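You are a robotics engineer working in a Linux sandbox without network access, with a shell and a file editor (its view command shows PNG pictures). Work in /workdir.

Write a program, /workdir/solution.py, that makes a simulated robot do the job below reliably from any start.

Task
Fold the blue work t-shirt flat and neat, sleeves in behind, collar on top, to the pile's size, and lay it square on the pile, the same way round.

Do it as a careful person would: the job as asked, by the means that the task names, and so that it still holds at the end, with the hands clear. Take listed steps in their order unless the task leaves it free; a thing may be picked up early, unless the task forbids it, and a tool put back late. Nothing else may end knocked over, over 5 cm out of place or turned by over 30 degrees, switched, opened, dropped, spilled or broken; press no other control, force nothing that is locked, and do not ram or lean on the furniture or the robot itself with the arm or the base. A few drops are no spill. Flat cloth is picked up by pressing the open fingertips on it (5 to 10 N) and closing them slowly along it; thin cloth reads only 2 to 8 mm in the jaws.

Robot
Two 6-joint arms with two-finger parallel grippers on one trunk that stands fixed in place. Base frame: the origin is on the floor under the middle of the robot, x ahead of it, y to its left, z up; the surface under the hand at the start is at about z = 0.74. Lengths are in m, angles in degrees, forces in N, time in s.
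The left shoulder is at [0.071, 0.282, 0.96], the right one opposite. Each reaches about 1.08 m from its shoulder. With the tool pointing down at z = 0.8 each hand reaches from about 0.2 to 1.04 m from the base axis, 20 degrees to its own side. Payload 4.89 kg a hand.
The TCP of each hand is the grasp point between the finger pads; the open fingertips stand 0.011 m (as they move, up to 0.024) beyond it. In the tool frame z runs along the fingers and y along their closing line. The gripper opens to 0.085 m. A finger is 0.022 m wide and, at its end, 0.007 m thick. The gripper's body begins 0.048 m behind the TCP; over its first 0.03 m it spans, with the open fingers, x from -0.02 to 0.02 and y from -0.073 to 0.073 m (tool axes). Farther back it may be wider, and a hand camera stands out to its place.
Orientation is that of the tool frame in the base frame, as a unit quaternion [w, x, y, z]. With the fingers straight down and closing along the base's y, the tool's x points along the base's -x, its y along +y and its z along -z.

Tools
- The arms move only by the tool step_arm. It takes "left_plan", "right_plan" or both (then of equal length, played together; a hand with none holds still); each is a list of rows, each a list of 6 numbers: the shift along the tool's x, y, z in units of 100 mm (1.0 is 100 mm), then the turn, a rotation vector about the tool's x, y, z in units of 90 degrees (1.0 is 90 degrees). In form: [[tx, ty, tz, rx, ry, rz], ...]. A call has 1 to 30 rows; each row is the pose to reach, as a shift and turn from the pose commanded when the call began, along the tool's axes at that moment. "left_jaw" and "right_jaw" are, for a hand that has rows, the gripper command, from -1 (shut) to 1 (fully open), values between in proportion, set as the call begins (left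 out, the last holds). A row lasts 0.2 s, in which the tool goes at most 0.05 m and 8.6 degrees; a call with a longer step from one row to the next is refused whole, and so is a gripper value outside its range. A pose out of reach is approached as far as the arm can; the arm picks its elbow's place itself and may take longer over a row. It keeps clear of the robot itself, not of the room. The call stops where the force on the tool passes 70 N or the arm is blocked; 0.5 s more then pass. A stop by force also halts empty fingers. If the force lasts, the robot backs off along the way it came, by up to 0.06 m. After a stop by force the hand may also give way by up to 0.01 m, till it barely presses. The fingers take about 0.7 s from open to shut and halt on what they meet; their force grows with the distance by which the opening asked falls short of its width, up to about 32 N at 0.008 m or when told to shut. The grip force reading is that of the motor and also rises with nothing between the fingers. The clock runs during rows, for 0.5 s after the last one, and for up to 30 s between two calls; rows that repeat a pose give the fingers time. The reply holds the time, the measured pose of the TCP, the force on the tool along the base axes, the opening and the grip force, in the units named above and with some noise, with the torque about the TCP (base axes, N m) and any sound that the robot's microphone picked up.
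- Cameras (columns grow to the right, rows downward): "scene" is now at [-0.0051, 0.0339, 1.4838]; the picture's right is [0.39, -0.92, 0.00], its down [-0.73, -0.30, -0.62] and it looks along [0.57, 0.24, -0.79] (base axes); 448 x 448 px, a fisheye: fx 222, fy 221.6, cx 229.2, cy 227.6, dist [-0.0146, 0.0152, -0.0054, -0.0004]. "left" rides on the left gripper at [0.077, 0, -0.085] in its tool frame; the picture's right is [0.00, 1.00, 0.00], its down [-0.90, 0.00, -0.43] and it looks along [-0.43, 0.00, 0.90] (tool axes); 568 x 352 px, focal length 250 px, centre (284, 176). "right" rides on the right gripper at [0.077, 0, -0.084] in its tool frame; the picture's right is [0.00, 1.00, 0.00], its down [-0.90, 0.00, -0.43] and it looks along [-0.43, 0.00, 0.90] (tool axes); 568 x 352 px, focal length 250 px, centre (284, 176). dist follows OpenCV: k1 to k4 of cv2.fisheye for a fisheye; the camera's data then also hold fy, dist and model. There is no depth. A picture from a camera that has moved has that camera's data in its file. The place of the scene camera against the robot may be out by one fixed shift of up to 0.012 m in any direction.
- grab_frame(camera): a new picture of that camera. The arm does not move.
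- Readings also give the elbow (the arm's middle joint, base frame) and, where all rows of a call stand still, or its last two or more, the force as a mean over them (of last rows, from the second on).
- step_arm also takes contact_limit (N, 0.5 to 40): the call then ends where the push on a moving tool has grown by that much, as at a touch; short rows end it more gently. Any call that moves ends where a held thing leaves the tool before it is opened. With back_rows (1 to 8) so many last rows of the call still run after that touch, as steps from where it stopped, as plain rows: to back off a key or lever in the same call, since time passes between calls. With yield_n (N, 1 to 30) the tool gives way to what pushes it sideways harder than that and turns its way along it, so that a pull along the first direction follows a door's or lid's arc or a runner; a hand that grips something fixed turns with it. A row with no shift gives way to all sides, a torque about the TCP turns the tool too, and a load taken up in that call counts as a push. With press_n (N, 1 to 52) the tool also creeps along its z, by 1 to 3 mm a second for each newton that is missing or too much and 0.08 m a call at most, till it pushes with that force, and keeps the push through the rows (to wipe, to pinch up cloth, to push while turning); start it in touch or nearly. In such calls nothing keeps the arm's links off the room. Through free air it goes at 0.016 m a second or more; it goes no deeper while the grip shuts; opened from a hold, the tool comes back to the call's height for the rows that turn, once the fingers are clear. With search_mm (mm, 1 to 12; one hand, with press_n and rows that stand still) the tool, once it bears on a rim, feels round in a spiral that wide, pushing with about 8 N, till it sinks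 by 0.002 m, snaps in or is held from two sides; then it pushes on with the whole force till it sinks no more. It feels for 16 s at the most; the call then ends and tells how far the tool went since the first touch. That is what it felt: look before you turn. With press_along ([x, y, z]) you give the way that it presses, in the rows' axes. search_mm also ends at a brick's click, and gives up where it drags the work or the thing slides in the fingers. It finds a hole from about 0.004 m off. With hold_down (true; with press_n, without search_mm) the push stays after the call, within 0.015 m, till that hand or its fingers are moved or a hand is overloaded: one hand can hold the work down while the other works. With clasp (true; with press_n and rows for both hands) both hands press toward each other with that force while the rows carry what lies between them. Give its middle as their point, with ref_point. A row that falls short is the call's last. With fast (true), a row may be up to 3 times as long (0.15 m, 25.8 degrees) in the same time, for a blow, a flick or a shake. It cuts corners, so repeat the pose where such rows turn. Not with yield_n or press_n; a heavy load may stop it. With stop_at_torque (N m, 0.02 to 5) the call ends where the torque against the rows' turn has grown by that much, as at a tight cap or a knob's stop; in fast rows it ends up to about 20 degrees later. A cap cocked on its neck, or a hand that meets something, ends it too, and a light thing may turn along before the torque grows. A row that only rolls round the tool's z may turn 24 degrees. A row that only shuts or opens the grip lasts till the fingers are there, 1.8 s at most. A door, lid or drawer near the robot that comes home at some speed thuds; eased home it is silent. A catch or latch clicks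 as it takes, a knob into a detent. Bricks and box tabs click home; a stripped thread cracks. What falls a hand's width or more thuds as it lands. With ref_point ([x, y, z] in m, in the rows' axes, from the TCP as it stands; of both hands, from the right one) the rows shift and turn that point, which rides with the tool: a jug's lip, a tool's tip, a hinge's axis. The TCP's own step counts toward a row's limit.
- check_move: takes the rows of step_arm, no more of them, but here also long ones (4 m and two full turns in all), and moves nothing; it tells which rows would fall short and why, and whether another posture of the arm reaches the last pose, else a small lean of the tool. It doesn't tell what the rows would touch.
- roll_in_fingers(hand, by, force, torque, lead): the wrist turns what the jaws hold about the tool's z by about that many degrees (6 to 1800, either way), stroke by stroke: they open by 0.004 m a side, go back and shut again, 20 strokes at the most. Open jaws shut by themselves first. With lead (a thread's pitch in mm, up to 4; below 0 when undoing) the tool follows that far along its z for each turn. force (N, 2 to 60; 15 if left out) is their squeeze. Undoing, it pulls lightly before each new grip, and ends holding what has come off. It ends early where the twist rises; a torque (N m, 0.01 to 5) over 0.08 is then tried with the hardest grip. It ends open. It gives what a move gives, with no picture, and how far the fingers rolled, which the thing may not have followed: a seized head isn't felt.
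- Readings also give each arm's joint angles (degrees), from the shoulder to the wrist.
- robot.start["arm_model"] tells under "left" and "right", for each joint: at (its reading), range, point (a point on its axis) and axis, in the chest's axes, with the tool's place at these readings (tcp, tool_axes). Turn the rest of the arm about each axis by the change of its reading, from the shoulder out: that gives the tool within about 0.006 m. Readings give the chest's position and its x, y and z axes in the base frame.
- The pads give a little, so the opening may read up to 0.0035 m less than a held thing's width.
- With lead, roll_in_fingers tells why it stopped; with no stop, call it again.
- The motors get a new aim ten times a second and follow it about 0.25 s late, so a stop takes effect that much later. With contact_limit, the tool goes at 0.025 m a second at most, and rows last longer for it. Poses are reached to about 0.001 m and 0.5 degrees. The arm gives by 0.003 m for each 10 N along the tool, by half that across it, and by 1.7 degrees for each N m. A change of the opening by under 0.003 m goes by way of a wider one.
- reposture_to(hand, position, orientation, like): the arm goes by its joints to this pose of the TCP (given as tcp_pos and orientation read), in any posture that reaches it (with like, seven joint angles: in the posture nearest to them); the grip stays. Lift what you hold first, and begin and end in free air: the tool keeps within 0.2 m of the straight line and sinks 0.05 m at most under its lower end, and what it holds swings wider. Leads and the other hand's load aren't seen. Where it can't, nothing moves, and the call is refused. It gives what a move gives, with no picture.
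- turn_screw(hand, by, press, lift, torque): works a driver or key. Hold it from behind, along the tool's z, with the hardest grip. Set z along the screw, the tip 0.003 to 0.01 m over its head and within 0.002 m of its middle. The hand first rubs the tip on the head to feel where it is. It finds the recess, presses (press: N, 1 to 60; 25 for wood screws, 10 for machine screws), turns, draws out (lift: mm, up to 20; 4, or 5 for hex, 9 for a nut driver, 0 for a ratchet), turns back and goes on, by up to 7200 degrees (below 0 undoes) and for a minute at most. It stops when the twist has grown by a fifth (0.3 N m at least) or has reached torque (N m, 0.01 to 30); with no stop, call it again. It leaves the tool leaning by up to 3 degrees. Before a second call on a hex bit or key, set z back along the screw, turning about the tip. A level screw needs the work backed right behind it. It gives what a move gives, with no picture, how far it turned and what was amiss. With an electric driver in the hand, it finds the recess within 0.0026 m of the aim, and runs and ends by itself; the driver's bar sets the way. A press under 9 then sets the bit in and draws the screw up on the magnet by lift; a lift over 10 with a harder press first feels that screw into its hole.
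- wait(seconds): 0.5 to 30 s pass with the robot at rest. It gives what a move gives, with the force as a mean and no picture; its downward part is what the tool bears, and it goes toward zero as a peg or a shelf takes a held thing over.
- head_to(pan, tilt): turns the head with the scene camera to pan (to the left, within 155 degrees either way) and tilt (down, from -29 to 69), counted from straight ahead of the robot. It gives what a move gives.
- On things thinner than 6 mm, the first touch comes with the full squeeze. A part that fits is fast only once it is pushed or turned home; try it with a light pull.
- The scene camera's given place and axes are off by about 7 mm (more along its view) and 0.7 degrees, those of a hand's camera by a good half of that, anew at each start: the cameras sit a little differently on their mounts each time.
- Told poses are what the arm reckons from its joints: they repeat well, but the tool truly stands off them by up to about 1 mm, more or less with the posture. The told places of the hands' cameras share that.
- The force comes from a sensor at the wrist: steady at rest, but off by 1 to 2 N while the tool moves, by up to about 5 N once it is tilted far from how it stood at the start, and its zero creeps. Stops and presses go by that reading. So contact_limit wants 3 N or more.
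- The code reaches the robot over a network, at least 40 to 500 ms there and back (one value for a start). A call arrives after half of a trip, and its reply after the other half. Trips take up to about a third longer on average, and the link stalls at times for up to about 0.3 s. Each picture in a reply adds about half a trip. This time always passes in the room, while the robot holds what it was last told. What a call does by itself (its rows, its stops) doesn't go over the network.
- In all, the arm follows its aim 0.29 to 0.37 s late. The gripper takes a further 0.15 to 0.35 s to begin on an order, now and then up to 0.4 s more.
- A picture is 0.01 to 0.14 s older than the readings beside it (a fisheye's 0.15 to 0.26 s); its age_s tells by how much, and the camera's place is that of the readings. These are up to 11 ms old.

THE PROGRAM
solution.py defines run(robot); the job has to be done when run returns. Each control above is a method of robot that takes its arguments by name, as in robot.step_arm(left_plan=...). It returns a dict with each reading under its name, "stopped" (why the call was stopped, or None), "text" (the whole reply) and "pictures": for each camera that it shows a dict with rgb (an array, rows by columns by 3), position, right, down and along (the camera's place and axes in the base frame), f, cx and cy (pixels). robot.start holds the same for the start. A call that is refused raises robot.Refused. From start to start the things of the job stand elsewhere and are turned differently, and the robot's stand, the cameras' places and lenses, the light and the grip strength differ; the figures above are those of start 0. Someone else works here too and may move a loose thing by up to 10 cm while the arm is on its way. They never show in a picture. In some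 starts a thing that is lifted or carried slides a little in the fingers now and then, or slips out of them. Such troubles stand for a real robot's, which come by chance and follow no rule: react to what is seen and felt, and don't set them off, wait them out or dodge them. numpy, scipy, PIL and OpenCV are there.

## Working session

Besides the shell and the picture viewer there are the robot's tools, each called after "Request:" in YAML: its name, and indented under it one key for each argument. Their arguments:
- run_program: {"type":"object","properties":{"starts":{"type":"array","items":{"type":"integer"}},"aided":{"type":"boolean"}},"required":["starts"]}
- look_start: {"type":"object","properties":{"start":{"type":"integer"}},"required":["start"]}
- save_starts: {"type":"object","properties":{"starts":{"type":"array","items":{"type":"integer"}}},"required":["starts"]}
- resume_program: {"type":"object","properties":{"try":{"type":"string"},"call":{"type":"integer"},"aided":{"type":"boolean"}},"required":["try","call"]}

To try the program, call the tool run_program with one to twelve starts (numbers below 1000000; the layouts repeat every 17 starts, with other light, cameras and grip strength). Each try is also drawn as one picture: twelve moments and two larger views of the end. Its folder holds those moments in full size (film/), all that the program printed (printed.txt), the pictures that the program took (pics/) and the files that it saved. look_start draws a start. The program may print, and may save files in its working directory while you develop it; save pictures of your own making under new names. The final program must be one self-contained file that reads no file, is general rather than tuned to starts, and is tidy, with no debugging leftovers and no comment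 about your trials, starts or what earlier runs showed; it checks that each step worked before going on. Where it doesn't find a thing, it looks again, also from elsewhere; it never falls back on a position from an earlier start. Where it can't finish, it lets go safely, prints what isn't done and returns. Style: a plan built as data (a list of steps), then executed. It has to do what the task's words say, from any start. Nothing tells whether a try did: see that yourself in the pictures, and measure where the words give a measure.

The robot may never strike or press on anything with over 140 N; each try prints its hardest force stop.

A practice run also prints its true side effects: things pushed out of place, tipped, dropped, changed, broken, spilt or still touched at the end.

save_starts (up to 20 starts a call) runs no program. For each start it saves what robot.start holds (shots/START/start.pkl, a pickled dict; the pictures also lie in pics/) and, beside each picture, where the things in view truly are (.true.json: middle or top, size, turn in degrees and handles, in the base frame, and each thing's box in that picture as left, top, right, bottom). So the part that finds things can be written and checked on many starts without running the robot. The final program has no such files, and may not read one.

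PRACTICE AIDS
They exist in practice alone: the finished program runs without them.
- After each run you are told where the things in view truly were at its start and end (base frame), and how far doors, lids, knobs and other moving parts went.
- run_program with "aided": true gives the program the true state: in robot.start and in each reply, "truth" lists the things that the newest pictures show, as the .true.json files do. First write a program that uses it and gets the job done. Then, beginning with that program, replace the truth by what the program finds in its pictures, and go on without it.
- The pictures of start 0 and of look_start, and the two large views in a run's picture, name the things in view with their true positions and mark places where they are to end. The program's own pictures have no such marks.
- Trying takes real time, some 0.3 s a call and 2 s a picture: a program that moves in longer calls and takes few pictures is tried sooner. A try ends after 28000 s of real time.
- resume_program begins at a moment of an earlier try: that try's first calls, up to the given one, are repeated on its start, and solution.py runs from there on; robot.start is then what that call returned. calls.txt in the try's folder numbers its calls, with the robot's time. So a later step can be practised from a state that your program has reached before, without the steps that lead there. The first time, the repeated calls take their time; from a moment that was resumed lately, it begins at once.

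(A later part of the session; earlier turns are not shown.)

```bash
cd /workdir && cat dev/job.py
```

```text
# ---------------------------------------------------------------- skills
SHIRT_LENGTH = 0.66
SHIRT_WIDTH = 0.47
SLEEVE_SPAN = 0.67
LOW = 0.038
PRESS = 5.5
EMPTY = 0.0005
PRINT_DEPTH = 0.184
Spot = namedtuple("Spot", "xy closing opening least", defaults=(0.04, 0.001))
BOTH_LAYERS = {"opening": 0.055, "least": 0.003}


class Job:
    """What is known about the work, and the skills that the steps share."""

    def __init__(self, robot):
        self.robot, self.arms = robot, Arms(robot)
        self.table = self.pile = self.rim = self.view = None
        self.pile_top = TABLE_Z + 0.04
        self.pile_shift, self.pile_turn = np.zeros(2), 0.0
        self.holding = set()
        self.doubted = np.zeros(2)
        self.first_corner = (-1, -0.2)

    def picture(self, camera, z=TABLE_Z + 0.005):
        balls = [ball for hand in HANDS if hand != camera for ball in zip(*arm_shape(hand, self.arms.aim[hand])[:2])]
        self.view = View([self.robot.grab_frame(camera=camera)["pictures"][camera]],
                         (self.table.near - 0.06, self.table.right), (self.table.far + 0.03, self.table.left + 0.03),
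                         z, balls)
        return self.view

    def look(self, hand, xy, height=0.5, z=TABLE_Z + 0.005):
        """A view round xy from this hand's camera; the other hand steps aside if it is free."""
        place = np.asarray(xy) - [0.16 * height, 0]
        excess = max(np.linalg.norm(place - arm_base(hand)[:2]) - (0.9 - 0.55 * height), 0)
        out = outward(hand, place)
        ways = {hand: pose(place - excess * out, TABLE_Z + height, 0, np.degrees(np.arctan2(excess, height)) * out)}
        if OTHER[hand] not in self.holding:
            ways[OTHER[hand]] = rest_pose(OTHER[hand])
        self.arms.go({h: [p] for h, p in ways.items()}, 0.6, {hand: FULL_OPEN}, rest=1, fast=True)
        return self.picture(hand, z)

    def shirt(self):
        """The shirt's outline in the newest view."""
        blobs = self.view.blobs(self.view.cloth & ~self.view.area(self.pile.corners(0.03)), 0.012)
        if not blobs:
            raise Missed("the shirt is not in view")
        return self.view.outline(blobs[0])

    def look_at_pile(self):
        return self.look("right", self.pile.origin, 0.5, self.pile_top - 0.016)

    def track_pile(self):
        """Finds the pile again near the place where it is expected."""
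        self.pile, misfit = find_again(self.look_at_pile(), self.pile, self.rim)
        self.robot.note("PILE", self.pile.origin, self.pile.angle, misfit)  #DEV
        if misfit > 0.011:
            raise Missed("the pile is not where it was")

    def pile_edge(self):
        return self.pile.corners()[:, 1].max()

    def lane(self):
        """The y of the free stretch of table where the shirt is spread."""
        return min((self.pile_edge() + self.table.left) / 2, self.pile_edge() + 0.4)

    def descend(self, grasps, openings):
        """Sets the open fingertips just over the cloth, if that still lies as it was seen."""
        arms, seen = self.arms, self.view
        arms.go({hand: [backed(p, 0.1)] for hand, p in grasps.items()}, 0.55, openings, fast=True)
        hand = min(grasps)
        spot, now = grasps[hand][:2], self.picture(hand, seen.z)
        near = now.seen & seen.seen & (np.linalg.norm(now.xy - spot, axis=-1) < 0.08) & (self.table.inside(now.xy) > 0.04)
        changed = ndimage.binary_erosion(near & (now.cloth != seen.cloth), iterations=5).any()
        if changed and np.linalg.norm(spot - self.doubted) > 0.015:
            self.doubted = spot
            raise Missed("the shirt has moved")
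        arms.go({hand: [moved(p, z=p[2] + 0.015)] for hand, p in grasps.items()}, rest=2)

    def pinch(self, spots, strict=3.0, turn=0.0, surface=TABLE_Z, together=False):
        """Presses the open fingertips on the cloth at each hand's spot and shuts them."""
        arms, openings = self.arms, {hand: spot.opening for hand, spot in spots.items()}
        grasps = choose_grasps(self.table, spots, surface + 0.003, arms.aim, strict, turn)
        self.descend(grasps, openings)
        idle = {hand: arms.force(hand)[2] for hand in grasps}
        for _ in range(6):
            arms.go({hand: [p] for hand, p in grasps.items()}, 0.04)
            excess = {hand: arms.force(hand)[2] - idle[hand] - PRESS for hand in grasps}
            if all(-3 < value < 2 for value in excess.values()):
                break
            for hand, value in excess.items():
                grasps[hand][2] += min(GIVE * value, 0.006)
        for hands in [list(grasps)] if together else [[hand] for hand in grasps]:
            arms.grip(hands, 0, press_n=float(max(PRESS + np.mean([idle[hand] for hand in hands]), 1)))
        self.holding |= set(grasps)
        shut = {hand: arms.aim[hand] for hand in grasps}
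        arms.go({hand: [moved(p, z=p[2] + 0.025)] for hand, p in shut.items()})
        if any(arms.width(hand) < spot.least for hand, spot in spots.items()):
            arms.go({hand: [moved(p, z=p[2] + 0.008)] for hand, p in shut.items()})
            self.release(grasps)
            raise Missed("the fingers hold too little cloth")

    def release(self, hands, opening=0.04):
        self.arms.grip(hands, opening)
        self.holding = self.holding - set(hands)
        clear = {hand: backed(self.arms.aim[hand], 0.06) for hand in hands}
        self.arms.go({hand: [p, moved(p, z=p[2] + 0.03)] for hand, p in clear.items()}, 0.16)

    def held_line(self):
        """The middle between the hands, the heading square to their line, and their distance."""
        left, right = (self.arms.aim[hand][:2] for hand in HANDS)
        return (left + right) / 2, wrap(heading(left - right) - 90), np.linalg.norm(left - right)

    def holds(self, stop, lean, grasps):
        """The hands' poses at a stop; with grasps, each keeps the slant against the cloth that it had there."""
        middle, angle, width, height = stop
        poses = {}
        for hand in HANDS:
            spin = self.arms.aim[hand][3] + angle - self.held_line()[1]
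            slant = moved(grasps[hand], turn=spin - grasps[hand][3])[4:] if grasps else np.zeros(2)
            poses[hand] = pose(Frame(middle, angle).at(0, SIDE[hand] * width / 2), TABLE_Z + height, spin, slant + lean)
        return poses

    def carry(self, stops, lean=(0.0, 0.0), grasps=None, **options):
        """Both hands carry the cloth between them through stops of (middle, heading, distance, height).

        They take on as much of the lean as the arms have room for at the last stop."""
        def strain(part):
            ends = self.holds(stops[-1], np.multiply(lean, part), grasps)
            return sum(self.table.strain(hand, ends[hand], ends[OTHER[hand]], 0.01) for hand in HANDS) - 0.01 * part

        lean = np.multiply(lean, min(np.linspace(0, 1, 5), key=strain))
        self.arms.go({hand: [self.holds(stop, lean, grasps)[hand] for stop in stops] for hand in HANDS}, **options)
        if min(self.arms.width(hand) for hand in HANDS) < EMPTY:
            raise Trouble("the cloth slipped from the fingers")

    def tighten(self, pull, most):
        """Parts the hands till the cloth between them pulls so much harder, but by so far at most."""
        arms = self.arms
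        apart = np.r_[direction(self.held_line()[1] + 90), 0, 0, 0, 0]
        slack = None
        for _ in range(20):
            tension, width = (arms.force("right") - arms.force("left")) @ apart[:3] / 2, self.held_line()[2]
            slack = min(tension, 1.0) if slack is None else slack
            if tension - slack > pull or width > most - 0.004:
                break
            step = min(0.008 + 0.012 * (slack + pull - tension), 0.05, most - width)
            arms.go({hand: [arms.aim[hand] + SIDE[hand] * step / 2 * apart] for hand in HANDS})
        return self.held_line()[2]


def rest_pose(hand):
    return pose((0.45, 0.45 * SIDE[hand]), TABLE_Z + 0.4)


def farthest_x(y, width, reach):
    """How far ahead both hands get when they stand so far apart round y."""
    return min(arm_base(hand)[0] + np.sqrt(reach ** 2 - (y + SIDE[hand] * width / 2 - arm_base(hand)[1]) ** 2)
               for hand in HANDS)


# ---------------------------------------------------------------- the pile
def survey(job):
    arms = job.arms
    over = job.held_line()[0]
    for pan in (0, -25, 25):
        job.robot.head_to(pan=pan + heading(over), tilt=48)
        job.table = arms.table = find_table(job.robot.grab_frame(camera="scene")["pictures"]["scene"], over)
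        job.pile = find_pile(job.picture("scene", job.pile_top)) or find_pile(job.picture("right", job.pile_top))
        for _ in range(3):
            if job.pile is not None:
                expected, job.pile = job.pile, find_pile(job.look_at_pile())
                if job.pile is not None and np.linalg.norm(job.pile.origin - expected.origin) < 0.06:
                    return
    raise Missed("the pile is not in view")


def touch_pile(job, height):
    """Lowers the open fingertips from this height onto the middle of the pile."""
    job.arms.go({"right": [pose(job.pile.origin, height)]}, 0.5, rest=2, fast=True)
    way_down = [pose(job.pile.origin, z) for z in np.arange(height, TABLE_Z + 0.02, -0.004)]
    if not job.arms.play({"right": way_down}, contact_limit=4):
        raise Missed("the pile is not under the hand")


def measure_pile(job):
    survey(job)
    touch_pile(job, TABLE_Z + 0.135)
    job.pile_top = job.arms.aim["right"][2] - tip_reach(FULL_OPEN) + 0.002
    job.robot.note("TOP", job.pile_top)  #DEV
    job.pile = find_pile(job.look_at_pile())
    if job.pile is None:
        raise Missed("the pile is not in view")
    job.rim = find_rim(job.view, job.pile)


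def check_near_edge(job):
    view = job.look("left", (max(job.table.near + 0.08, 0.45), job.lane()), 0.45, TABLE_Z)
    job.table.near = find_near_edge(view, job.table)


def first_fold_x(table):
    return max(table.near + 0.295, 0.77)


def handy_shift(table, pile):
    """The least shift and turn of the pile that bring it, and the work beside it, within reach of the two hands."""
    shifts = np.stack(np.meshgrid(*[np.arange(-0.32, 0.321, 0.01)] * 2), -1).reshape(-1, 2) @ pile.axes
    turns = np.array([0, 5, 10, 15, 20])
    turned = [Frame(pile.origin, pile.angle + turn, pile.size) for turn in turns]
    corners = np.array([frame.corners() + shifts[:, None] for frame in turned])
    over_collar = np.array([frame.at(pile.size[0] / 2 - 0.03, 0.08) + shifts for frame in turned])
    edge = corners[..., 1].max(-1)
    cross_fold = np.dstack([np.full(edge.shape, first_fold_x(table) - 0.07), edge + 0.325])
    lacks = [np.linalg.norm(over_collar - arm_base("left")[:2], axis=-1) - 1.0,
             np.linalg.norm(cross_fold - arm_base("right")[:2], axis=-1) - 0.93,
             V['off'] - np.linalg.norm(corners.mean(2) - arm_base("right")[:2], axis=-1),
             0.8 - (table.left - edge), -0.01 - table.inside(corners).min(-1)]
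    costs = 300 * np.sum(np.maximum(lacks, 0) ** 2, 0) + np.abs(shifts @ pile.axes.T).sum(1) + 0.015 * turns[:, None]
    turn, shift = np.unravel_index(costs.argmin(), costs.shape)
    return shifts[shift], turns[turn]


def note_pile_move(job, shift):
    """Adds up how far the pile has been moved, after a move that was meant to shift it by so much."""
    before, job.pile = job.pile, Frame(job.pile.origin + shift, job.pile.angle, job.pile.size)
    try:
        job.track_pile()
    finally:
        job.pile_shift += job.pile.origin - before.origin
        job.pile_turn += job.pile.angle - before.angle


def slide_pile(job, shift, turn):
    """Draws the pile along with the open fingertips pressed lightly on its top."""
    arms, middle = job.arms, job.pile.origin
    touch_pile(job, job.pile_top + 0.04)
    arms.play({"right": [moved(arms.aim["right"], middle + shift * part, turn=turn * part)
                         for part in np.linspace(-0.2, 1, 24).clip(0)]}, press_n=8.0)
    arms.go({"right": [moved(arms.aim["right"], z=job.pile_top + 0.06)]})
    note_pile_move(job, shift)


def make_room(job):
    if np.linalg.norm(handy_shift(job.table, job.pile)[0]) > 0.025:
        job.track_pile()
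        slide_pile(job, *handy_shift(job.table, job.pile))


def push_pile(job, axis, shift, turn):
    """Pushes the pile along one of its axes with the open fingertips, just over the table, and steers it round."""
    def at_side(part, gap, height=0.016):
        way = np.sign(shift) * direction(pile.angle + 90 * axis + turn * part)
        place = pile.origin + shift * part * pile.axes[axis] - way * (pile.size[axis] / 2 + 0.013 + gap)
        return pose(place, TABLE_Z + height, wrap(pile.angle + 90 * axis, 180) + turn * part, 5 * way)

    pile, arms = job.pile, job.arms
    if job.table.ease("right", np.array([at_side(0, 0.04), at_side(1, 0)])).min() < 0:
        raise Trouble("the pile's side is out of reach")
    arms.go({"right": [at_side(0, 0.045, 0.15), at_side(0, 0.04, 0.03)]}, rest=2)
    way = [at_side(0, gap) for gap in (0.04, 0.02)] + [at_side(part, 0) for part in np.linspace(0, 1, 12)]
    arms.play({"right": way}, contact_limit=20)
    part = np.clip((arms.aim["right"] - at_side(0, 0))[:2] @ pile.axes[axis] / shift, 0, 1)
    arms.go({"right": [at_side(part, 0.04, 0.025)]})
    arms.go({"right": [at_side(part, 0.04, 0.15)]})
    note_pile_move(job, part * shift * pile.axes[axis])


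def restore_pile(job):
    for _ in range(8):
        way = -job.pile_shift @ job.pile.axes.T
        axis = np.abs(way).argmax()
        if abs(way[axis]) < 0.02:
            return
        job.rim = find_rim(job.look_at_pile(), job.pile)
        push_pile(job, axis, way[axis], np.clip(-job.pile_turn, *80 * abs(way[axis]) * np.array([-1, 1])))
    raise Trouble("the pile is not back in its place")


# ---------------------------------------------------------------- opening the shirt out
def take_corner(job):
    job.picture("scene")
    job.look("left", find_tip(job.shirt(), job.first_corner).at(0.04), 0.35)
    tip = find_tip(job.shirt(), job.first_corner, 1.0)
    job.pinch({"left": Spot(tip.at(0.010), tip.angle + 90, 0.035)}, 1.0)


def hang(job):
    """Lifts the shirt by the left hand's corner and shakes it loose."""
    held = job.arms.aim["left"]
    over = (np.clip(job.table.near + 0.2, 0.55, 0.7), job.lane() - 0.1)
    job.arms.go({"left": [pose(held, max(held[2], TABLE_Z + 0.3), held[3]), pose(over, TABLE_Z + 0.84, held[3])],
                 "right": [rest_pose("right")] * 2})
    job.robot.grab_frame(camera="scene")  #DEV
    top = job.arms.aim["left"]
    if job.arms.play({"left": [moved(top, z=top[2] - 0.14), top] * 4 + [top]}, fast=True):
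        raise Trouble("the cloth slipped from the fingers")
    job.robot.grab_frame(camera="scene")  #DEV


def take_lowest(job):
    """Trails the hanging shirt over the table; the right hand pinches the tip that hung lowest."""
    held, y = job.arms.aim["left"], job.lane()
    for lower in (0, 0.15, 0.3):
        job.arms.go({"left": [pose((held[0], y + across), TABLE_Z + height, held[3])
                              for across, height in ((-0.2, 0.84), (-0.1, 0.74 - lower), (0.25, 0.41 - lower))],
                     "right": [rest_pose("right")] * 3})
        job.look("right", (held[0], y - 0.22), 0.33)
        tip = find_tip(job.shirt(), (0, -1))
        if tip.origin[1] < y - 0.05:
            return job.pinch({"right": Spot(tip.at(0.016), tip.angle + 90)}, 0.3)
        job.arms.go({"right": [rest_pose("right")]})
    raise Trouble("the shirt does not hang out")


def spread(job, pull, most):
    """Pulls the cloth taut between the hands and draws it over the table, away from the robot."""
    y, width = job.lane(), np.clip(job.held_line()[2], 0.4, 0.6)
    first = max(job.table.near + 0.04, 0.38)
    job.carry([((first + 0.1, y), 0, width, 0.45), ((first, y), 0, width, 0.6)], rest=2)
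    width = job.tighten(pull, most)
    last = min(first + 0.56, job.table.far - 0.11, farthest_x(y, width, 1.0))
    job.carry([((last, y), 0, width, max(0.6 - (last - first), 0.06)), ((last, y), 0, width, 0.05)])
    return width


def spread_diagonal(job):
    """A hem corner and the opposite sleeve are the points that can be drawn farthest apart."""
    for enough in (0.735, 0.735, 0.64):
        if "right" in job.holding:
            job.release(["right"], 0.05)
        if job.arms.aim["left"][2] < TABLE_Z + 0.8:
            hang(job)
        take_lowest(job)
        if spread(job, 5.0, 0.75) > enough:
            return
    raise Trouble("the hands do not hold a hem corner and the opposite sleeve")


def spread_by_sleeves(job):
    """The hand at the hem corner changes to the free sleeve, which trails on its side of the diagonal."""
    job.picture("scene")
    hand = "left" if find_tip(job.shirt(), (-1, 0)).origin[1] > job.held_line()[0][1] else "right"
    for aside in (0.45, -0.6):
        toward = (-1, aside * SIDE[hand])
        job.release([hand], 0.05)
        job.look(hand, find_tip(job.shirt(), toward).at(0.04), 0.33)
        tip = find_tip(job.shirt(), toward)
        job.pinch({hand: Spot(tip.at(0.016), tip.angle + 90)}, 0.3)
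        spread(job, 3.0, SLEEVE_SPAN + 0.02)
        job.picture("scene")
        if find_hem(job.shirt())[1] < 0.012:
            return job.release(HANDS)
    raise Trouble("the hem does not come to lie open")


def take_hem(job):
    job.look("left", (max(job.table.near + 0.18, 0.52), job.lane()), 0.45)
    hem, misfit, width = find_hem(job.shirt())
    if misfit > 0.012:
        raise Trouble("the hem does not lie open")
    job.pinch({hand: Spot(hem.at(hem.extent(job.shirt(), 0, across)[0] + 0.016, across), hem.angle + 90)
               for hand, across in (("left", width / 2 - 0.026), ("right", 0.026 - width / 2))}, together=True)


def lay_face_up(job):
    width = job.held_line()[2] + 0.025
    y = max(job.pile_edge() + 0.08, -0.1) + width / 2
    first = min(job.table.far - 0.14, farthest_x(y, width, 0.925))
    last = max(first - SHIRT_LENGTH, 0.32)
    top = SHIRT_LENGTH + 0.06
    job.carry([((job.held_line()[0][0] + 0.08, y), 0, width, 0.25), ((first, y), 0, width, top)], rest=3)
    job.carry([((last, y), 0, width, top - (first - last) - 0.02)])
    job.release(["left"])
    job.arms.go({"right": [np.r_[job.arms.aim["right"][:4], 0, 35]]})


# ---------------------------------------------------------------- folding
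def strip_widths(job):
    """How far apart the side folds are at the hem and at the shoulders, which widen a little on the way to the pile."""
    return job.pile.size[1] + np.array(V['taper'])


def take_shoulder(job):
    hem = job.arms.aim["right"]
    view = job.look("left", (hem[0] + 0.45, hem[1] + 0.15), 0.45)
    lettering = printed(view) & view.area(job.shirt())
    if lettering.sum() < 40:
        raise Trouble("the shirt does not lie face up")
    neck, misfit = match(job.shirt(), neck_pattern(0.18), 0, view.xy[lettering].mean(0) + [PRINT_DEPTH, 0])
    job.robot.note("NECK", neck.origin, neck.angle, misfit)  #DEV
    if misfit > 0.018:
        raise Trouble("the collar does not lie open")
    across = 0.01 - strip_widths(job)[1] / 2
    spot = neck.at(neck.extent(job.shirt(), 0, across)[1] - 0.02, across)
    job.pinch({"left": Spot(spot, neck.angle + 90, 0.035)}, turn=90)


def lay_sideways(job, lean=0):
    """The hands hold one fold line; laid down sideways, the shirt comes to lie on that side's sleeve."""
    def stop(x, width, height):
        return (x, hem_y + width / 2), 0, width, height

    middle, angle, _ = job.held_line()
    loose, top = SHIRT_LENGTH - 0.065, (SLEEVE_SPAN + job.pile.size[1]) / 2 + 0.01
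    end, hem_y = first_fold_x(job.table), max(job.pile_edge() + 0.05, -0.25)
    job.carry([((middle + stop(0.45, loose, 0)[0]) / 2, angle * 0.8, loose, 0.3), stop(0.42, loose, top)], rest=3)
    taut = job.tighten(V['pull'], SHIRT_LENGTH + 0.01)
    job.carry([stop(end - top - 0.005, taut, top)], rest=2)
    job.carry([stop(end - 0.07, taut, 0.055), stop(end, taut, LOW)], (-lean, 0))
    job.robot.grab_frame(camera="scene")  #DEV
    job.carry([stop(end, loose, LOW)], (-lean, 0))


def move_in_on_hem(job):
    if "right" in job.holding:
        job.release(["right"])
    corner = job.arms.aim["left"][:2] - [0, SHIRT_LENGTH - 0.065]
    job.look("right", corner - [0.06, -0.05], 0.25)
    across = (SHIRT_WIDTH - strip_widths(job)[0]) / 2 - 0.006
    line = Frame(corner, heading((across, SHIRT_LENGTH)))
    hem = line.extent(job.shirt(), 0, across)[0] + 0.018
    job.pinch({"right": Spot(line.at(hem, across), line.angle + 90, **BOTH_LAYERS)})


def fold_first_side(job):
    lay_sideways(job, V['lean1'])
    job.release(HANDS, 0.025)


def strip_frame(job):
    """Looks at the shirt as it lies sideways. The frame runs along the folded far edge, from the collar's tips."""
    job.look("left", (first_fold_x(job.table) - 0.15, job.lane()), 0.52, TABLE_Z + 0.008)
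    outline = job.shirt()
    frame = Frame(outline.mean(0), 90)
    ends = np.percentile(frame.local(outline)[:, 0], [0, 100]) + [0.08, -0.12]
    along = np.linspace(*ends, 20)
    slope, offset = np.polyfit(along, [frame.extent(outline, 1, at)[0] for at in along], 1)
    frame = Frame(frame.at(0, offset), 90 + np.degrees(np.arctan(slope)))
    return Frame(frame.at(frame.local(outline)[:, 0].max()), frame.angle), outline


def take_second_side(job):
    strip, outline = strip_frame(job)
    hem, shoulder = (strip.at(strip.extent(outline, 0, across)[end] + inward, across)
                     for end, inward, across in zip((0, 1), (0.018, -0.02), strip_widths(job) - 0.005))
    job.pinch({"left": Spot(shoulder, strip.angle + 90), "right": Spot(hem, strip.angle + 90, **BOTH_LAYERS)})


def fold_second_side(job):
    """The fold line is lifted over the body till its sleeve hangs free, and laid back down on the sleeve."""
    middle, angle, span = job.held_line()
    line = Frame(middle, angle)
    lean, end = V['lean2'] * line.axes[0], 0.005 - 0.0004 * V['lean2']
    job.carry([(line.at(0.02), angle, span, 0.06)], rest=2)
    width = job.tighten(V['pull'], SHIRT_LENGTH)
    job.carry([(line.at(0.095), angle, width, 0.19), (line.at(V['over']), angle, width, 0.23)], speed=0.2, rest=2)
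    job.robot.grab_frame(camera="scene")  #DEV
    job.carry([(line.at(V['lead']), angle, width, 0.06), (line.at(end), angle, width, LOW)], lean, speed=0.2)
    job.robot.grab_frame(camera="scene")  #DEV
    job.carry([(line.at(end), angle, span + 0.01, LOW)], lean)
    job.release(HANDS, 0.025)


def take_cross_fold(job):
    """Pinches deep, through the body and the folded sides behind it, so that these stay in while the shirt hangs."""
    job.track_pile()
    strip, outline = strip_frame(job)
    widths = np.array([np.ptp(strip.extent(outline, 1, at)) for at in np.linspace(-0.6, -0.08, 27)])
    job.robot.note("STRIP", widths.min(), widths.max())  #DEV
    if np.abs(widths - job.pile.size[1]).max() > 0.035:
        raise Trouble("the sides are not folded in evenly")
    along = 0.003 - job.pile.size[0]
    far, near = strip.extent(outline, 1, along) + [V['ins'], -V['ins']]
    job.pinch({hand: Spot(strip.at(along, across), strip.angle, V['xo'])
               for hand, across in (("left", near), ("right", far))}, turn=-90, together=True)


def lay_on_pile(job):
    """Both halves hang from the cross fold; drawn over the pile from its collar end, the hem half goes underneath."""
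    middle, angle, width = job.held_line()
    pile, base, width = job.pile, job.pile_top - TABLE_Z, width + V['add']
    half, top, grasps = pile.size[0] / 2, base + pile.size[0] + 0.015, dict(job.arms.aim) if V['keep'] else None
    job.carry([(middle, angle, width, 0.12), ((min(middle[0], 0.68) - 0.02, middle[1]), angle, width, top)],
              grasps=grasps)
    job.robot.grab_frame(camera="scene")  #DEV
    job.carry([(pile.at(half + V['far']), pile.angle, width, top)], V['lean0'] * pile.axes[0], grasps, speed=0.2, rest=3)
    job.robot.note("TILT", *[np.round(p[4:]) for p in job.arms.aim.values()])  #DEV
    job.robot.grab_frame(camera="scene")  #DEV
    job.carry([(pile.at(V['end'] + 0.03 - half), pile.angle, width, base + 0.07),
               (pile.at(V['end'] - half), pile.angle, width, base + LOW)], V['lean'] * pile.axes[0], grasps, speed=0.2)
    job.robot.note("TILT", *[np.round(p[3:]) for p in [*(grasps or {}).values(), *job.arms.aim.values()]])  #DEV
    job.robot.grab_frame(camera="scene")  #DEV
    job.release(HANDS)


def inspect(job):
    """Nothing may hang far over the pile's edges, and the lettering must show where a well-laid shirt has it."""
    pile, view = job.pile, job.look("right", job.pile.origin, 0.45, job.pile_top + 0.01)
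    around = view.area(pile.corners(0.1))
    overhang = np.max(np.abs(pile.local(view.xy[view.cloth & around])) - pile.size / 2, initial=0)
    lettering = pile.local(view.xy[printed(view) & around]) - [pile.size[0] / 2 - PRINT_DEPTH, 0]
    job.robot.note("FINAL", overhang, len(lettering), np.median(lettering, axis=0))  #DEV
    job.robot.grab_frame(camera="scene")  #DEV
    if overhang > 0.035 or len(lettering) < 40 or np.abs(np.median(lettering, axis=0)).max() > 0.035:
        raise Trouble("the shirt does not lie neatly on the pile")


# ---------------------------------------------------------------- starting over
def put_down(job):
    """Lays the shirt down beside the pile, with the point that was held last at its right end."""
    arms, job.first_corner = job.arms, (-1, -1)
    job.holding = {hand for hand in job.holding if EMPTY < arms.width(hand) < 0.02}
    if len(job.holding) == 2:
        job.release(["left"])
    for hand in job.holding:
        arms.go({OTHER[hand]: [rest_pose(OTHER[hand])]}, jaws={OTHER[hand]: FULL_OPEN})
        x, y = max(job.table.near + 0.16, 0.55), job.pile_edge() + 0.12
        over = pose(np.clip(arms.aim[hand][:2], (0.4, -0.4), (0.7, 0.1)), TABLE_Z + 0.75, arms.aim[hand][3])
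        arms.go({hand: [over, pose((x, min(y + 0.4, 0.28)), TABLE_Z + 0.45), pose((x, y), TABLE_Z + 0.05)]})
        job.release([hand], 0.05)
    arms.go({hand: [moved(p, z=max(p[2], TABLE_Z + 0.2)), rest_pose(hand)] for hand, p in arms.aim.items()},
            jaws=dict.fromkeys(HANDS, FULL_OPEN))


# ---------------------------------------------------------------- the plan
LOOK_ROUND = [
    ("find the table and measure the pile", measure_pile),
    ("look at the table's near edge", check_near_edge),
]
FOLD = [
    ("pinch a corner of the shirt", take_corner),
    ("let the shirt hang out", hang),
    ("bring the pile within reach of both hands", make_room),
    ("spread the shirt by its diagonal", spread_diagonal),
    ("spread the shirt by its sleeves", spread_by_sleeves),
    ("pinch the hem", take_hem),
    ("lay the shirt out face up", lay_face_up),
    ("pinch the shoulder on the first fold line", take_shoulder),
    ("turn the shirt sideways", lay_sideways),
    ("pinch the hem on the first fold line", move_in_on_hem),
    ("fold the first side in behind", fold_first_side),
    ("pinch the second fold line", take_second_side),
    ("fold the second side in behind", fold_second_side),
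    ("pinch the cross fold", take_cross_fold),
    ("fold the shirt onto the pile", lay_on_pile),
    ("check the folded shirt", inspect),
]
LET_GO = [("put the shirt down and clear the hands", put_down)]
CLEAR_UP = [("push the pile back to its place", restore_pile)]
ROUNDS = 4
TRIES = 3


def attempt(job, name, step):
    """Runs one step, again where it merely missed, and tells whether it worked."""
    for _ in range(TRIES):
        mark(job, name)  #DEV
        try:
            step(job)
            return True
        except (Trouble, job.robot.Refused) as trouble:
            print(f"Could not {name}: {trouble}")
            job.robot.grab_frame(camera="scene")  #DEV
            if not isinstance(trouble, Missed):
                break
    return False


def execute(job, plan):
    """Runs the steps in their order and returns the names of those that are not done."""
    for index, (name, step) in enumerate(plan):
        if not attempt(job, name, step):
            return [name for name, _ in plan[index:]]
    return []


def run(robot):
    robot = Spy(robot)  #DEV
    job = Job(robot)
    if RESUME: return resumed(job)  #DEV
    undone = execute(job, LOOK_ROUND + FOLD)
    for _ in range(ROUNDS - 1):
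        if undone and job.rim is not None:
            undone = execute(job, LET_GO + FOLD)
    if undone:
        undone += execute(job, LET_GO)
    undone += execute(job, CLEAR_UP)
    print("Not done: " + "; ".join(undone) if undone else "The shirt lies folded on the pile.")
```

```bash
cd /workdir && cat dev/core.py
```

```text
from collections import namedtuple

import numpy as np
import cv2
from scipy import ndimage
from scipy.spatial.transform import Rotation

HANDS = ("left", "right")
OTHER = {"left": "right", "right": "left"}
SIDE = {"left": 1.0, "right": -1.0}
DOWN = np.diag([-1.0, 1.0, -1.0])
UP = np.array([0.0, 0.0, 1.0])
FULL_OPEN = 0.085
GIVE = 0.0003
TABLE_Z = 0.74
MAST = np.array([-0.05, 0.0])
LEANS = np.array([(out, across) for out in range(-40, 111, 10) for across in range(-40, 41, 10)], float)


class Trouble(Exception):
    """A step did not work."""


class Missed(Trouble):
    """A step did not work, but it can simply be tried again."""


def unit(v):
    return np.asarray(v, float) / (np.linalg.norm(v, axis=-1, keepdims=True) + 1e-12)


def heading(v):
    return np.degrees(np.arctan2(v[1], v[0]))


def direction(degrees):
    return np.stack([np.cos(np.radians(degrees)), np.sin(np.radians(degrees))], -1)


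def wrap(degrees, period=360.0):
    return (degrees + period / 2) % period - period / 2


# ---------------------------------------------------------------- arms
# A pose is [x, y, z, spin, lean_x, lean_y]: the downward tool is spun about the
# vertical, then its tip leans along the lean vector (degrees).

def pose(xy, z, spin=0.0, lean=(0.0, 0.0)):
    return np.array([xy[0], xy[1], z, spin, lean[0], lean[1]], float)


def moved(p, xy=None, z=None, turn=0.0):
    """The pose p at another place, turned about the vertical."""
    lean = np.hypot(p[4], p[5]) * direction(heading(p[4:]) + turn)
    return pose(p if xy is None else xy, p[2] if z is None else z, p[3] + turn, lean)


def backed(p, distance):
    """The pose p drawn back along the tool."""
    return p - np.r_[distance * axes_of(p)[:, 2], 0, 0, 0]


def axes_of(poses):
    flat = np.reshape(poses, (-1, 6))
    zero = np.zeros(len(flat))
    lean = Rotation.from_rotvec(np.c_[flat[:, 5], -flat[:, 4], zero], degrees=True)
    spin = Rotation.from_rotvec(np.c_[zero, zero, flat[:, 3]], degrees=True)
    return (lean.as_matrix() @ spin.as_matrix() @ DOWN).reshape(np.shape(poses)[:-1] + (3, 3))


def arm_base(hand):
    return np.array([0.06, 0.42 * SIDE[hand], 0.96])


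def arm_shape(hand, poses):
    """Balls (middles, radii) that cover the arm, and how well the joints allow the poses."""
    side, base, axes = SIDE[hand], arm_base(hand), axes_of(poses)
    tcp, x, y, z = poses[..., :3], axes[..., 0], axes[..., 1], axes[..., 2]
    wrist3 = tcp - 0.242 * z
    out = wrist3 - base
    radius = np.hypot(out[..., 0], out[..., 1])
    turn = np.arctan2(out[..., 1], out[..., 0]) + side * np.arcsin(0.134 / np.maximum(radius, 0.134))
    ahead = np.stack([np.cos(turn), np.sin(turn), 0 * turn], -1)
    across = np.cross(UP, ahead)
    link = np.cross(z, across)
    wrist2 = wrist3 - 0.1 * unit(link)
    wrist1 = wrist2 + side * 0.127 * across
    far, high = np.sum((wrist2 - base) * ahead, -1), wrist2[..., 2] - base[2]
    span = np.hypot(far, high)
    rise = np.arctan2(high, far) + np.arccos(np.clip((span ** 2 + 0.425 ** 2 - 0.392 ** 2) / (0.85 * span), -1, 1))
    elbow = base + 0.425 * (np.cos(rise)[..., None] * ahead + np.sin(rise)[..., None] * UP)
    inward = -side * 0.138 * across
    balls = [(base + inward + (elbow - base) * k / 4, 0.06) for k in range(5)]
    balls += [(elbow + (wrist1 - elbow) * k / 4, 0.055 if k in (0, 4) else 0.045) for k in range(5)]
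    balls += [(wrist2, 0.055), (wrist3, 0.055), (tcp - 0.16 * z, 0.045), (tcp - 0.1 * z, 0.045),
              (tcp - 0.06 * z + 0.04 * y, 0.027), (tcp - 0.06 * z - 0.04 * y, 0.027),
              (tcp + 0.08 * x - 0.092 * z, 0.028), (tcp, 0.003)]
    middles, radii = np.stack([b[0] for b in balls], -2), np.array([b[1] for b in balls])
    roll = np.degrees(np.arccos(np.clip(-np.sum(unit(link) * x, -1), -1, 1)))
    own = ball_gap(middles[..., :5, :], radii[:5], middles[..., 12:, :], radii[12:])
    mast = np.min(np.linalg.norm(middles[..., :2] - MAST, axis=-1) - radii, axis=-1)
    ease = np.min([0.808 - span, span - 0.16, radius - 0.22, (166 - roll) / 100, own - 0.02, mast - 0.1,
                   np.linalg.norm(link, axis=-1) - 0.4], axis=0)
    return middles, radii, ease


def ball_gap(a, a_radii, b, b_radii):
    apart = np.sqrt(np.abs(np.sum(a * a, -1)[..., None] + np.sum(b * b, -1)[..., None, :] - 2 * a @ b.swapaxes(-1, -2)))
    return np.min(apart - a_radii[:, None] - b_radii, axis=(-1, -2))


def arms_gap(poses):
    return ball_gap(*arm_shape("left", poses["left"])[:2], *arm_shape("right", poses["right"])[:2])


class Table:
    """The table top; walls stand along its far and left edges."""

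    def __init__(self, near=0.0, far=2.0, right=-2.0, left=2.0):
        self.near, self.far, self.right, self.left = near, far, right, left

    def inside(self, xy):
        x, y = np.moveaxis(np.asarray(xy), -1, 0)[:2]
        return np.min([x - self.near, self.far - x, y - self.right, self.left - y], axis=0)

    def ease(self, hand, poses):
        """Positive where the arm reaches the poses, clear of the table, what lies on it and the walls."""
        middles, radii, ease = arm_shape(hand, poses)
        room = np.min([self.far - middles[..., 0], self.left - middles[..., 1],
                       middles[..., 2] - TABLE_Z - 0.06 * (np.arange(len(radii)) < 12)], axis=0) - radii
        return np.minimum(ease, room.min(-1))

    def strain(self, hand, poses, other, slack=0.0):
        """By how much the poses are out of reach or too near the room or the other arm."""
        gap = arms_gap({hand: poses, OTHER[hand]: other})
        return np.maximum(slack / 4 - self.ease(hand, poses), 0) + np.maximum(0.03 + slack - gap, 0)

    def leaned(self, hand, path, other):
        """The path with as little and as even a lean added as keeps it free of strain."""
        out = outward(hand, path)
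        frames = np.stack([out, out[:, ::-1] * [-1, 1]], 1)
        tries = np.repeat(path[:, None], len(LEANS), 1)
        tries[..., 4:] += LEANS @ frames
        costs = self.strain(hand, tries, other[:, None], 0.02)
        costs = 2e3 * costs + 1e6 * costs ** 2 + np.linalg.norm(LEANS, axis=1) / 10
        costs[-1] *= 8
        change = np.sum((LEANS[:, None] - LEANS) ** 2, -1) / 30
        total, links = np.where(np.any(LEANS, 1), np.inf, 0), []
        for cost in costs[1:]:
            links.append((total + change).argmin(1))
            total = (total + change).min(1) + cost
        picks = [total.argmin()]
        for link in links[::-1]:
            picks.insert(0, link[picks[0]])
        best = tries[np.arange(len(path)), picks]
        allowed = self.strain(hand, best, other, 0.01)
        for _ in range(6):
            trial = best.copy()
            trial[1:-1] = (path + ndimage.uniform_filter1d(best - path, 3, axis=0))[1:-1]
            fine = self.strain(hand, trial, other, 0.01) <= allowed
            best[fine] = trial[fine]
        return best

    def trace(self, stops, moving):
        """Closely spaced poses through each hand's stops, leaned where needed, and the worst strain left."""
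        marks = np.r_[0, np.cumsum(np.floor(row_counts(stops, 0.03, 10.0)) + 1)]
        paths = {hand: resample(stops[hand], marks, np.arange(marks[-1] + 1)) for hand in HANDS}
        for hand in [*moving] * len(moving):
            if self.strain(hand, paths[hand], paths[OTHER[hand]])[1:].any():
                paths[hand] = self.leaned(hand, paths[hand], paths[OTHER[hand]])
        strain = np.max([self.strain(hand, paths[hand], paths[OTHER[hand]]) for hand in moving], axis=0)
        return {hand: paths[hand] for hand in moving}, strain.max() - strain[0]


def outward(hand, poses):
    return unit(np.asarray(poses)[..., :2] - arm_base(hand)[:2])


class Arms:
    """Moves the hands along ways given in the base frame."""

    def __init__(self, robot):
        self.robot, self.now, self.table = robot, robot.start, Table()
        self.aim = {hand: self.measured(hand) for hand in HANDS}

    def measured(self, hand):
        w, x, y, z = self.now[hand + "_orientation"]
        axes, place = Rotation.from_quat([x, y, z, w]).as_matrix(), self.now[hand + "_tcp_pos"]
        lean = np.degrees(np.arccos(np.clip(-axes[2, 2], -1, 1))) * unit(axes[:2, 2])
        spun = DOWN @ axes_of(pose(place, 0, 0, lean)).T @ axes @ DOWN
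        ahead = heading(outward(hand, place)) + 10 * SIDE[hand]
        return pose(place, place[2], ahead + wrap(heading(spun[:, 0]) - ahead), lean)

    def commanded(self, hand, rows, press):
        """The pose that the robot aims at after these rows; the next call's rows count from it."""
        asked, reached = rows[-1], self.measured(hand)
        miss = np.abs(asked - reached)
        if self.now["stopped"] or miss[3:].max() > 4 or (miss[:3].max() > 0.01 and not press):
            return reached
        if press or (len(rows) > 2 and np.allclose(rows[-3], asked)):
            return np.r_[reached[:3] + GIVE * press * axes_of(asked)[:, 2], asked[3:]]
        return asked

    def force(self, hand):
        return np.array(self.now[hand + "_ft_force"])

    def width(self, hand):
        return self.now[hand + "_width"]

    def play(self, rows, jaws=None, **options):
        """Runs one pose a row. Returns why the arms stopped, or None."""
        for first in range(0, len(next(iter(rows.values()))), 30):
            call = dict(options)
            for hand, path in rows.items():
                part, axes = np.array(path[first:first + 30]), axes_of(self.aim[hand])
                shifts = (part[:, :3] - self.aim[hand][:3]) @ axes * 10
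                turns = Rotation.from_matrix(axes.T @ axes_of(part)).as_rotvec(degrees=True) / 90
                call[hand + "_plan"] = np.c_[shifts, turns].tolist()
                if jaws and hand in jaws:
                    call[hand + "_jaw"] = float(np.clip(2 * jaws[hand] / FULL_OPEN - 1, -1, 1))
            self.now = self.robot.step_arm(**call)
            for hand, path in rows.items():
                self.aim[hand] = self.commanded(hand, np.array(path[first:first + 30]), options.get("press_n", 0))
            if self.now["stopped"]:
                return self.now["stopped"]
        return None

    def trace(self, ways):
        count = len(next(iter(ways.values())))
        stops = {hand: np.array([self.aim[hand], *ways.get(hand, [self.aim[hand]] * count)]) for hand in HANDS}
        return self.table.trace(stops, sorted(ways, reverse=True))

    def go(self, ways, speed=0.24, jaws=None, rest=0, **options):
        """Moves each hand through its waypoints, the hands in step."""
        paths, strain = self.trace(ways)
        if strain > 0.008:
            raise Trouble("the arms find no free way")
        marks = np.r_[0, np.cumsum(row_counts(paths, speed * 0.2, 20.0 if "fast" in options else 8.0))]
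        at = np.r_[np.linspace(0, marks[-1], int(marks[-1]) + 2)[1:], [marks[-1]] * rest]
        rows = {hand: resample(path, marks, at) for hand, path in paths.items()}
        stopped = self.play(rows, jaws, **options)
        if stopped and "left the tool" in stopped and min(self.width(hand) for hand in HANDS) > 0.02:
            return self.go({hand: way[-1:] for hand, way in ways.items()}, speed, jaws, rest, **options)
        if stopped:
            raise Trouble(stopped)
        for hand, path in paths.items():
            if np.linalg.norm(path[-1, :3] - self.measured(hand)[:3]) > 0.02:
                raise Trouble(f"the {hand} hand fell short of its aim")

    def grip(self, hands, opening, rows=1, **options):
        self.play({hand: [self.aim[hand]] * rows for hand in hands}, dict.fromkeys(hands, opening), **options)


def row_counts(paths, step, turn):
    """How many rows each stretch of the paths takes."""
    steps = [np.diff(path, axis=0) for path in paths.values()]
    return np.max([np.maximum(np.linalg.norm(s[:, :3], axis=1) / step,
                              1.1 * np.linalg.norm(s[:, 3:], axis=1) / turn) for s in steps], axis=0)


def resample(points, marks, at):
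    return np.stack([np.interp(at, marks, column) for column in np.transpose(points)], -1)


def tip_reach(opening):
    """How far the fingertips stand beyond the TCP."""
    return 0.024 - 0.013 * (opening / FULL_OPEN) ** 2.6


def grasp_choices(table, hand, spot, z, strict, turn):
    """Poses that set both fingertips down at the spot and leave room for the turn to come; the cheapest first."""
    xy, closing, z = spot.xy, spot.closing, z + tip_reach(spot.opening)
    ahead = heading(outward(hand, xy))
    spin, tilt = (g.ravel() for g in np.meshgrid(ahead + wrap(closing + 90 + np.arange(0, 360, 10.0) - ahead),
                                                 [0, 10, 20, 28, 35, 40, -10, -20, -30, -40]))
    poses = np.c_[np.tile([xy[0], xy[1], z], (len(spin), 1)), spin, tilt[:, None] * direction(spin)]
    twist = np.maximum(np.abs(spin - ahead), np.abs(spin + 0.7 * turn - ahead))
    cost = strict * np.abs(wrap(spin + 90 - closing, 180)) + np.abs(tilt) + tilt ** 2 / 200 + 0.1 * twist
    cost[(table.ease(hand, poses) < 0) | (twist > 125)] = np.inf
    best = np.argsort(cost)[:60]
    return poses[best], cost[best]


def choose_grasps(table, spots, z, standing, strict=1.0, turn=0.0):
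    """A pose for each hand's spot on the level z, with the arms clear of each other."""
    found = {hand: grasp_choices(table, hand, spots[hand], z, strict, turn) if hand in spots
             else (standing[hand][None], np.zeros(1)) for hand in HANDS}
    (left, left_cost), (right, right_cost) = found["left"], found["right"]
    gap = arms_gap({"left": left[:, None], "right": right[None]})
    cost = np.where(gap > 0.03, left_cost[:, None] + right_cost + 500 * np.maximum(0.08 - gap, 0), np.inf)
    if not np.isfinite(cost.min()):
        raise Trouble("the cloth lies out of reach")
    picks = dict(zip(HANDS, np.unravel_index(cost.argmin(), cost.shape)))
    return {hand: found[hand][0][picks[hand]] for hand in spots}
```

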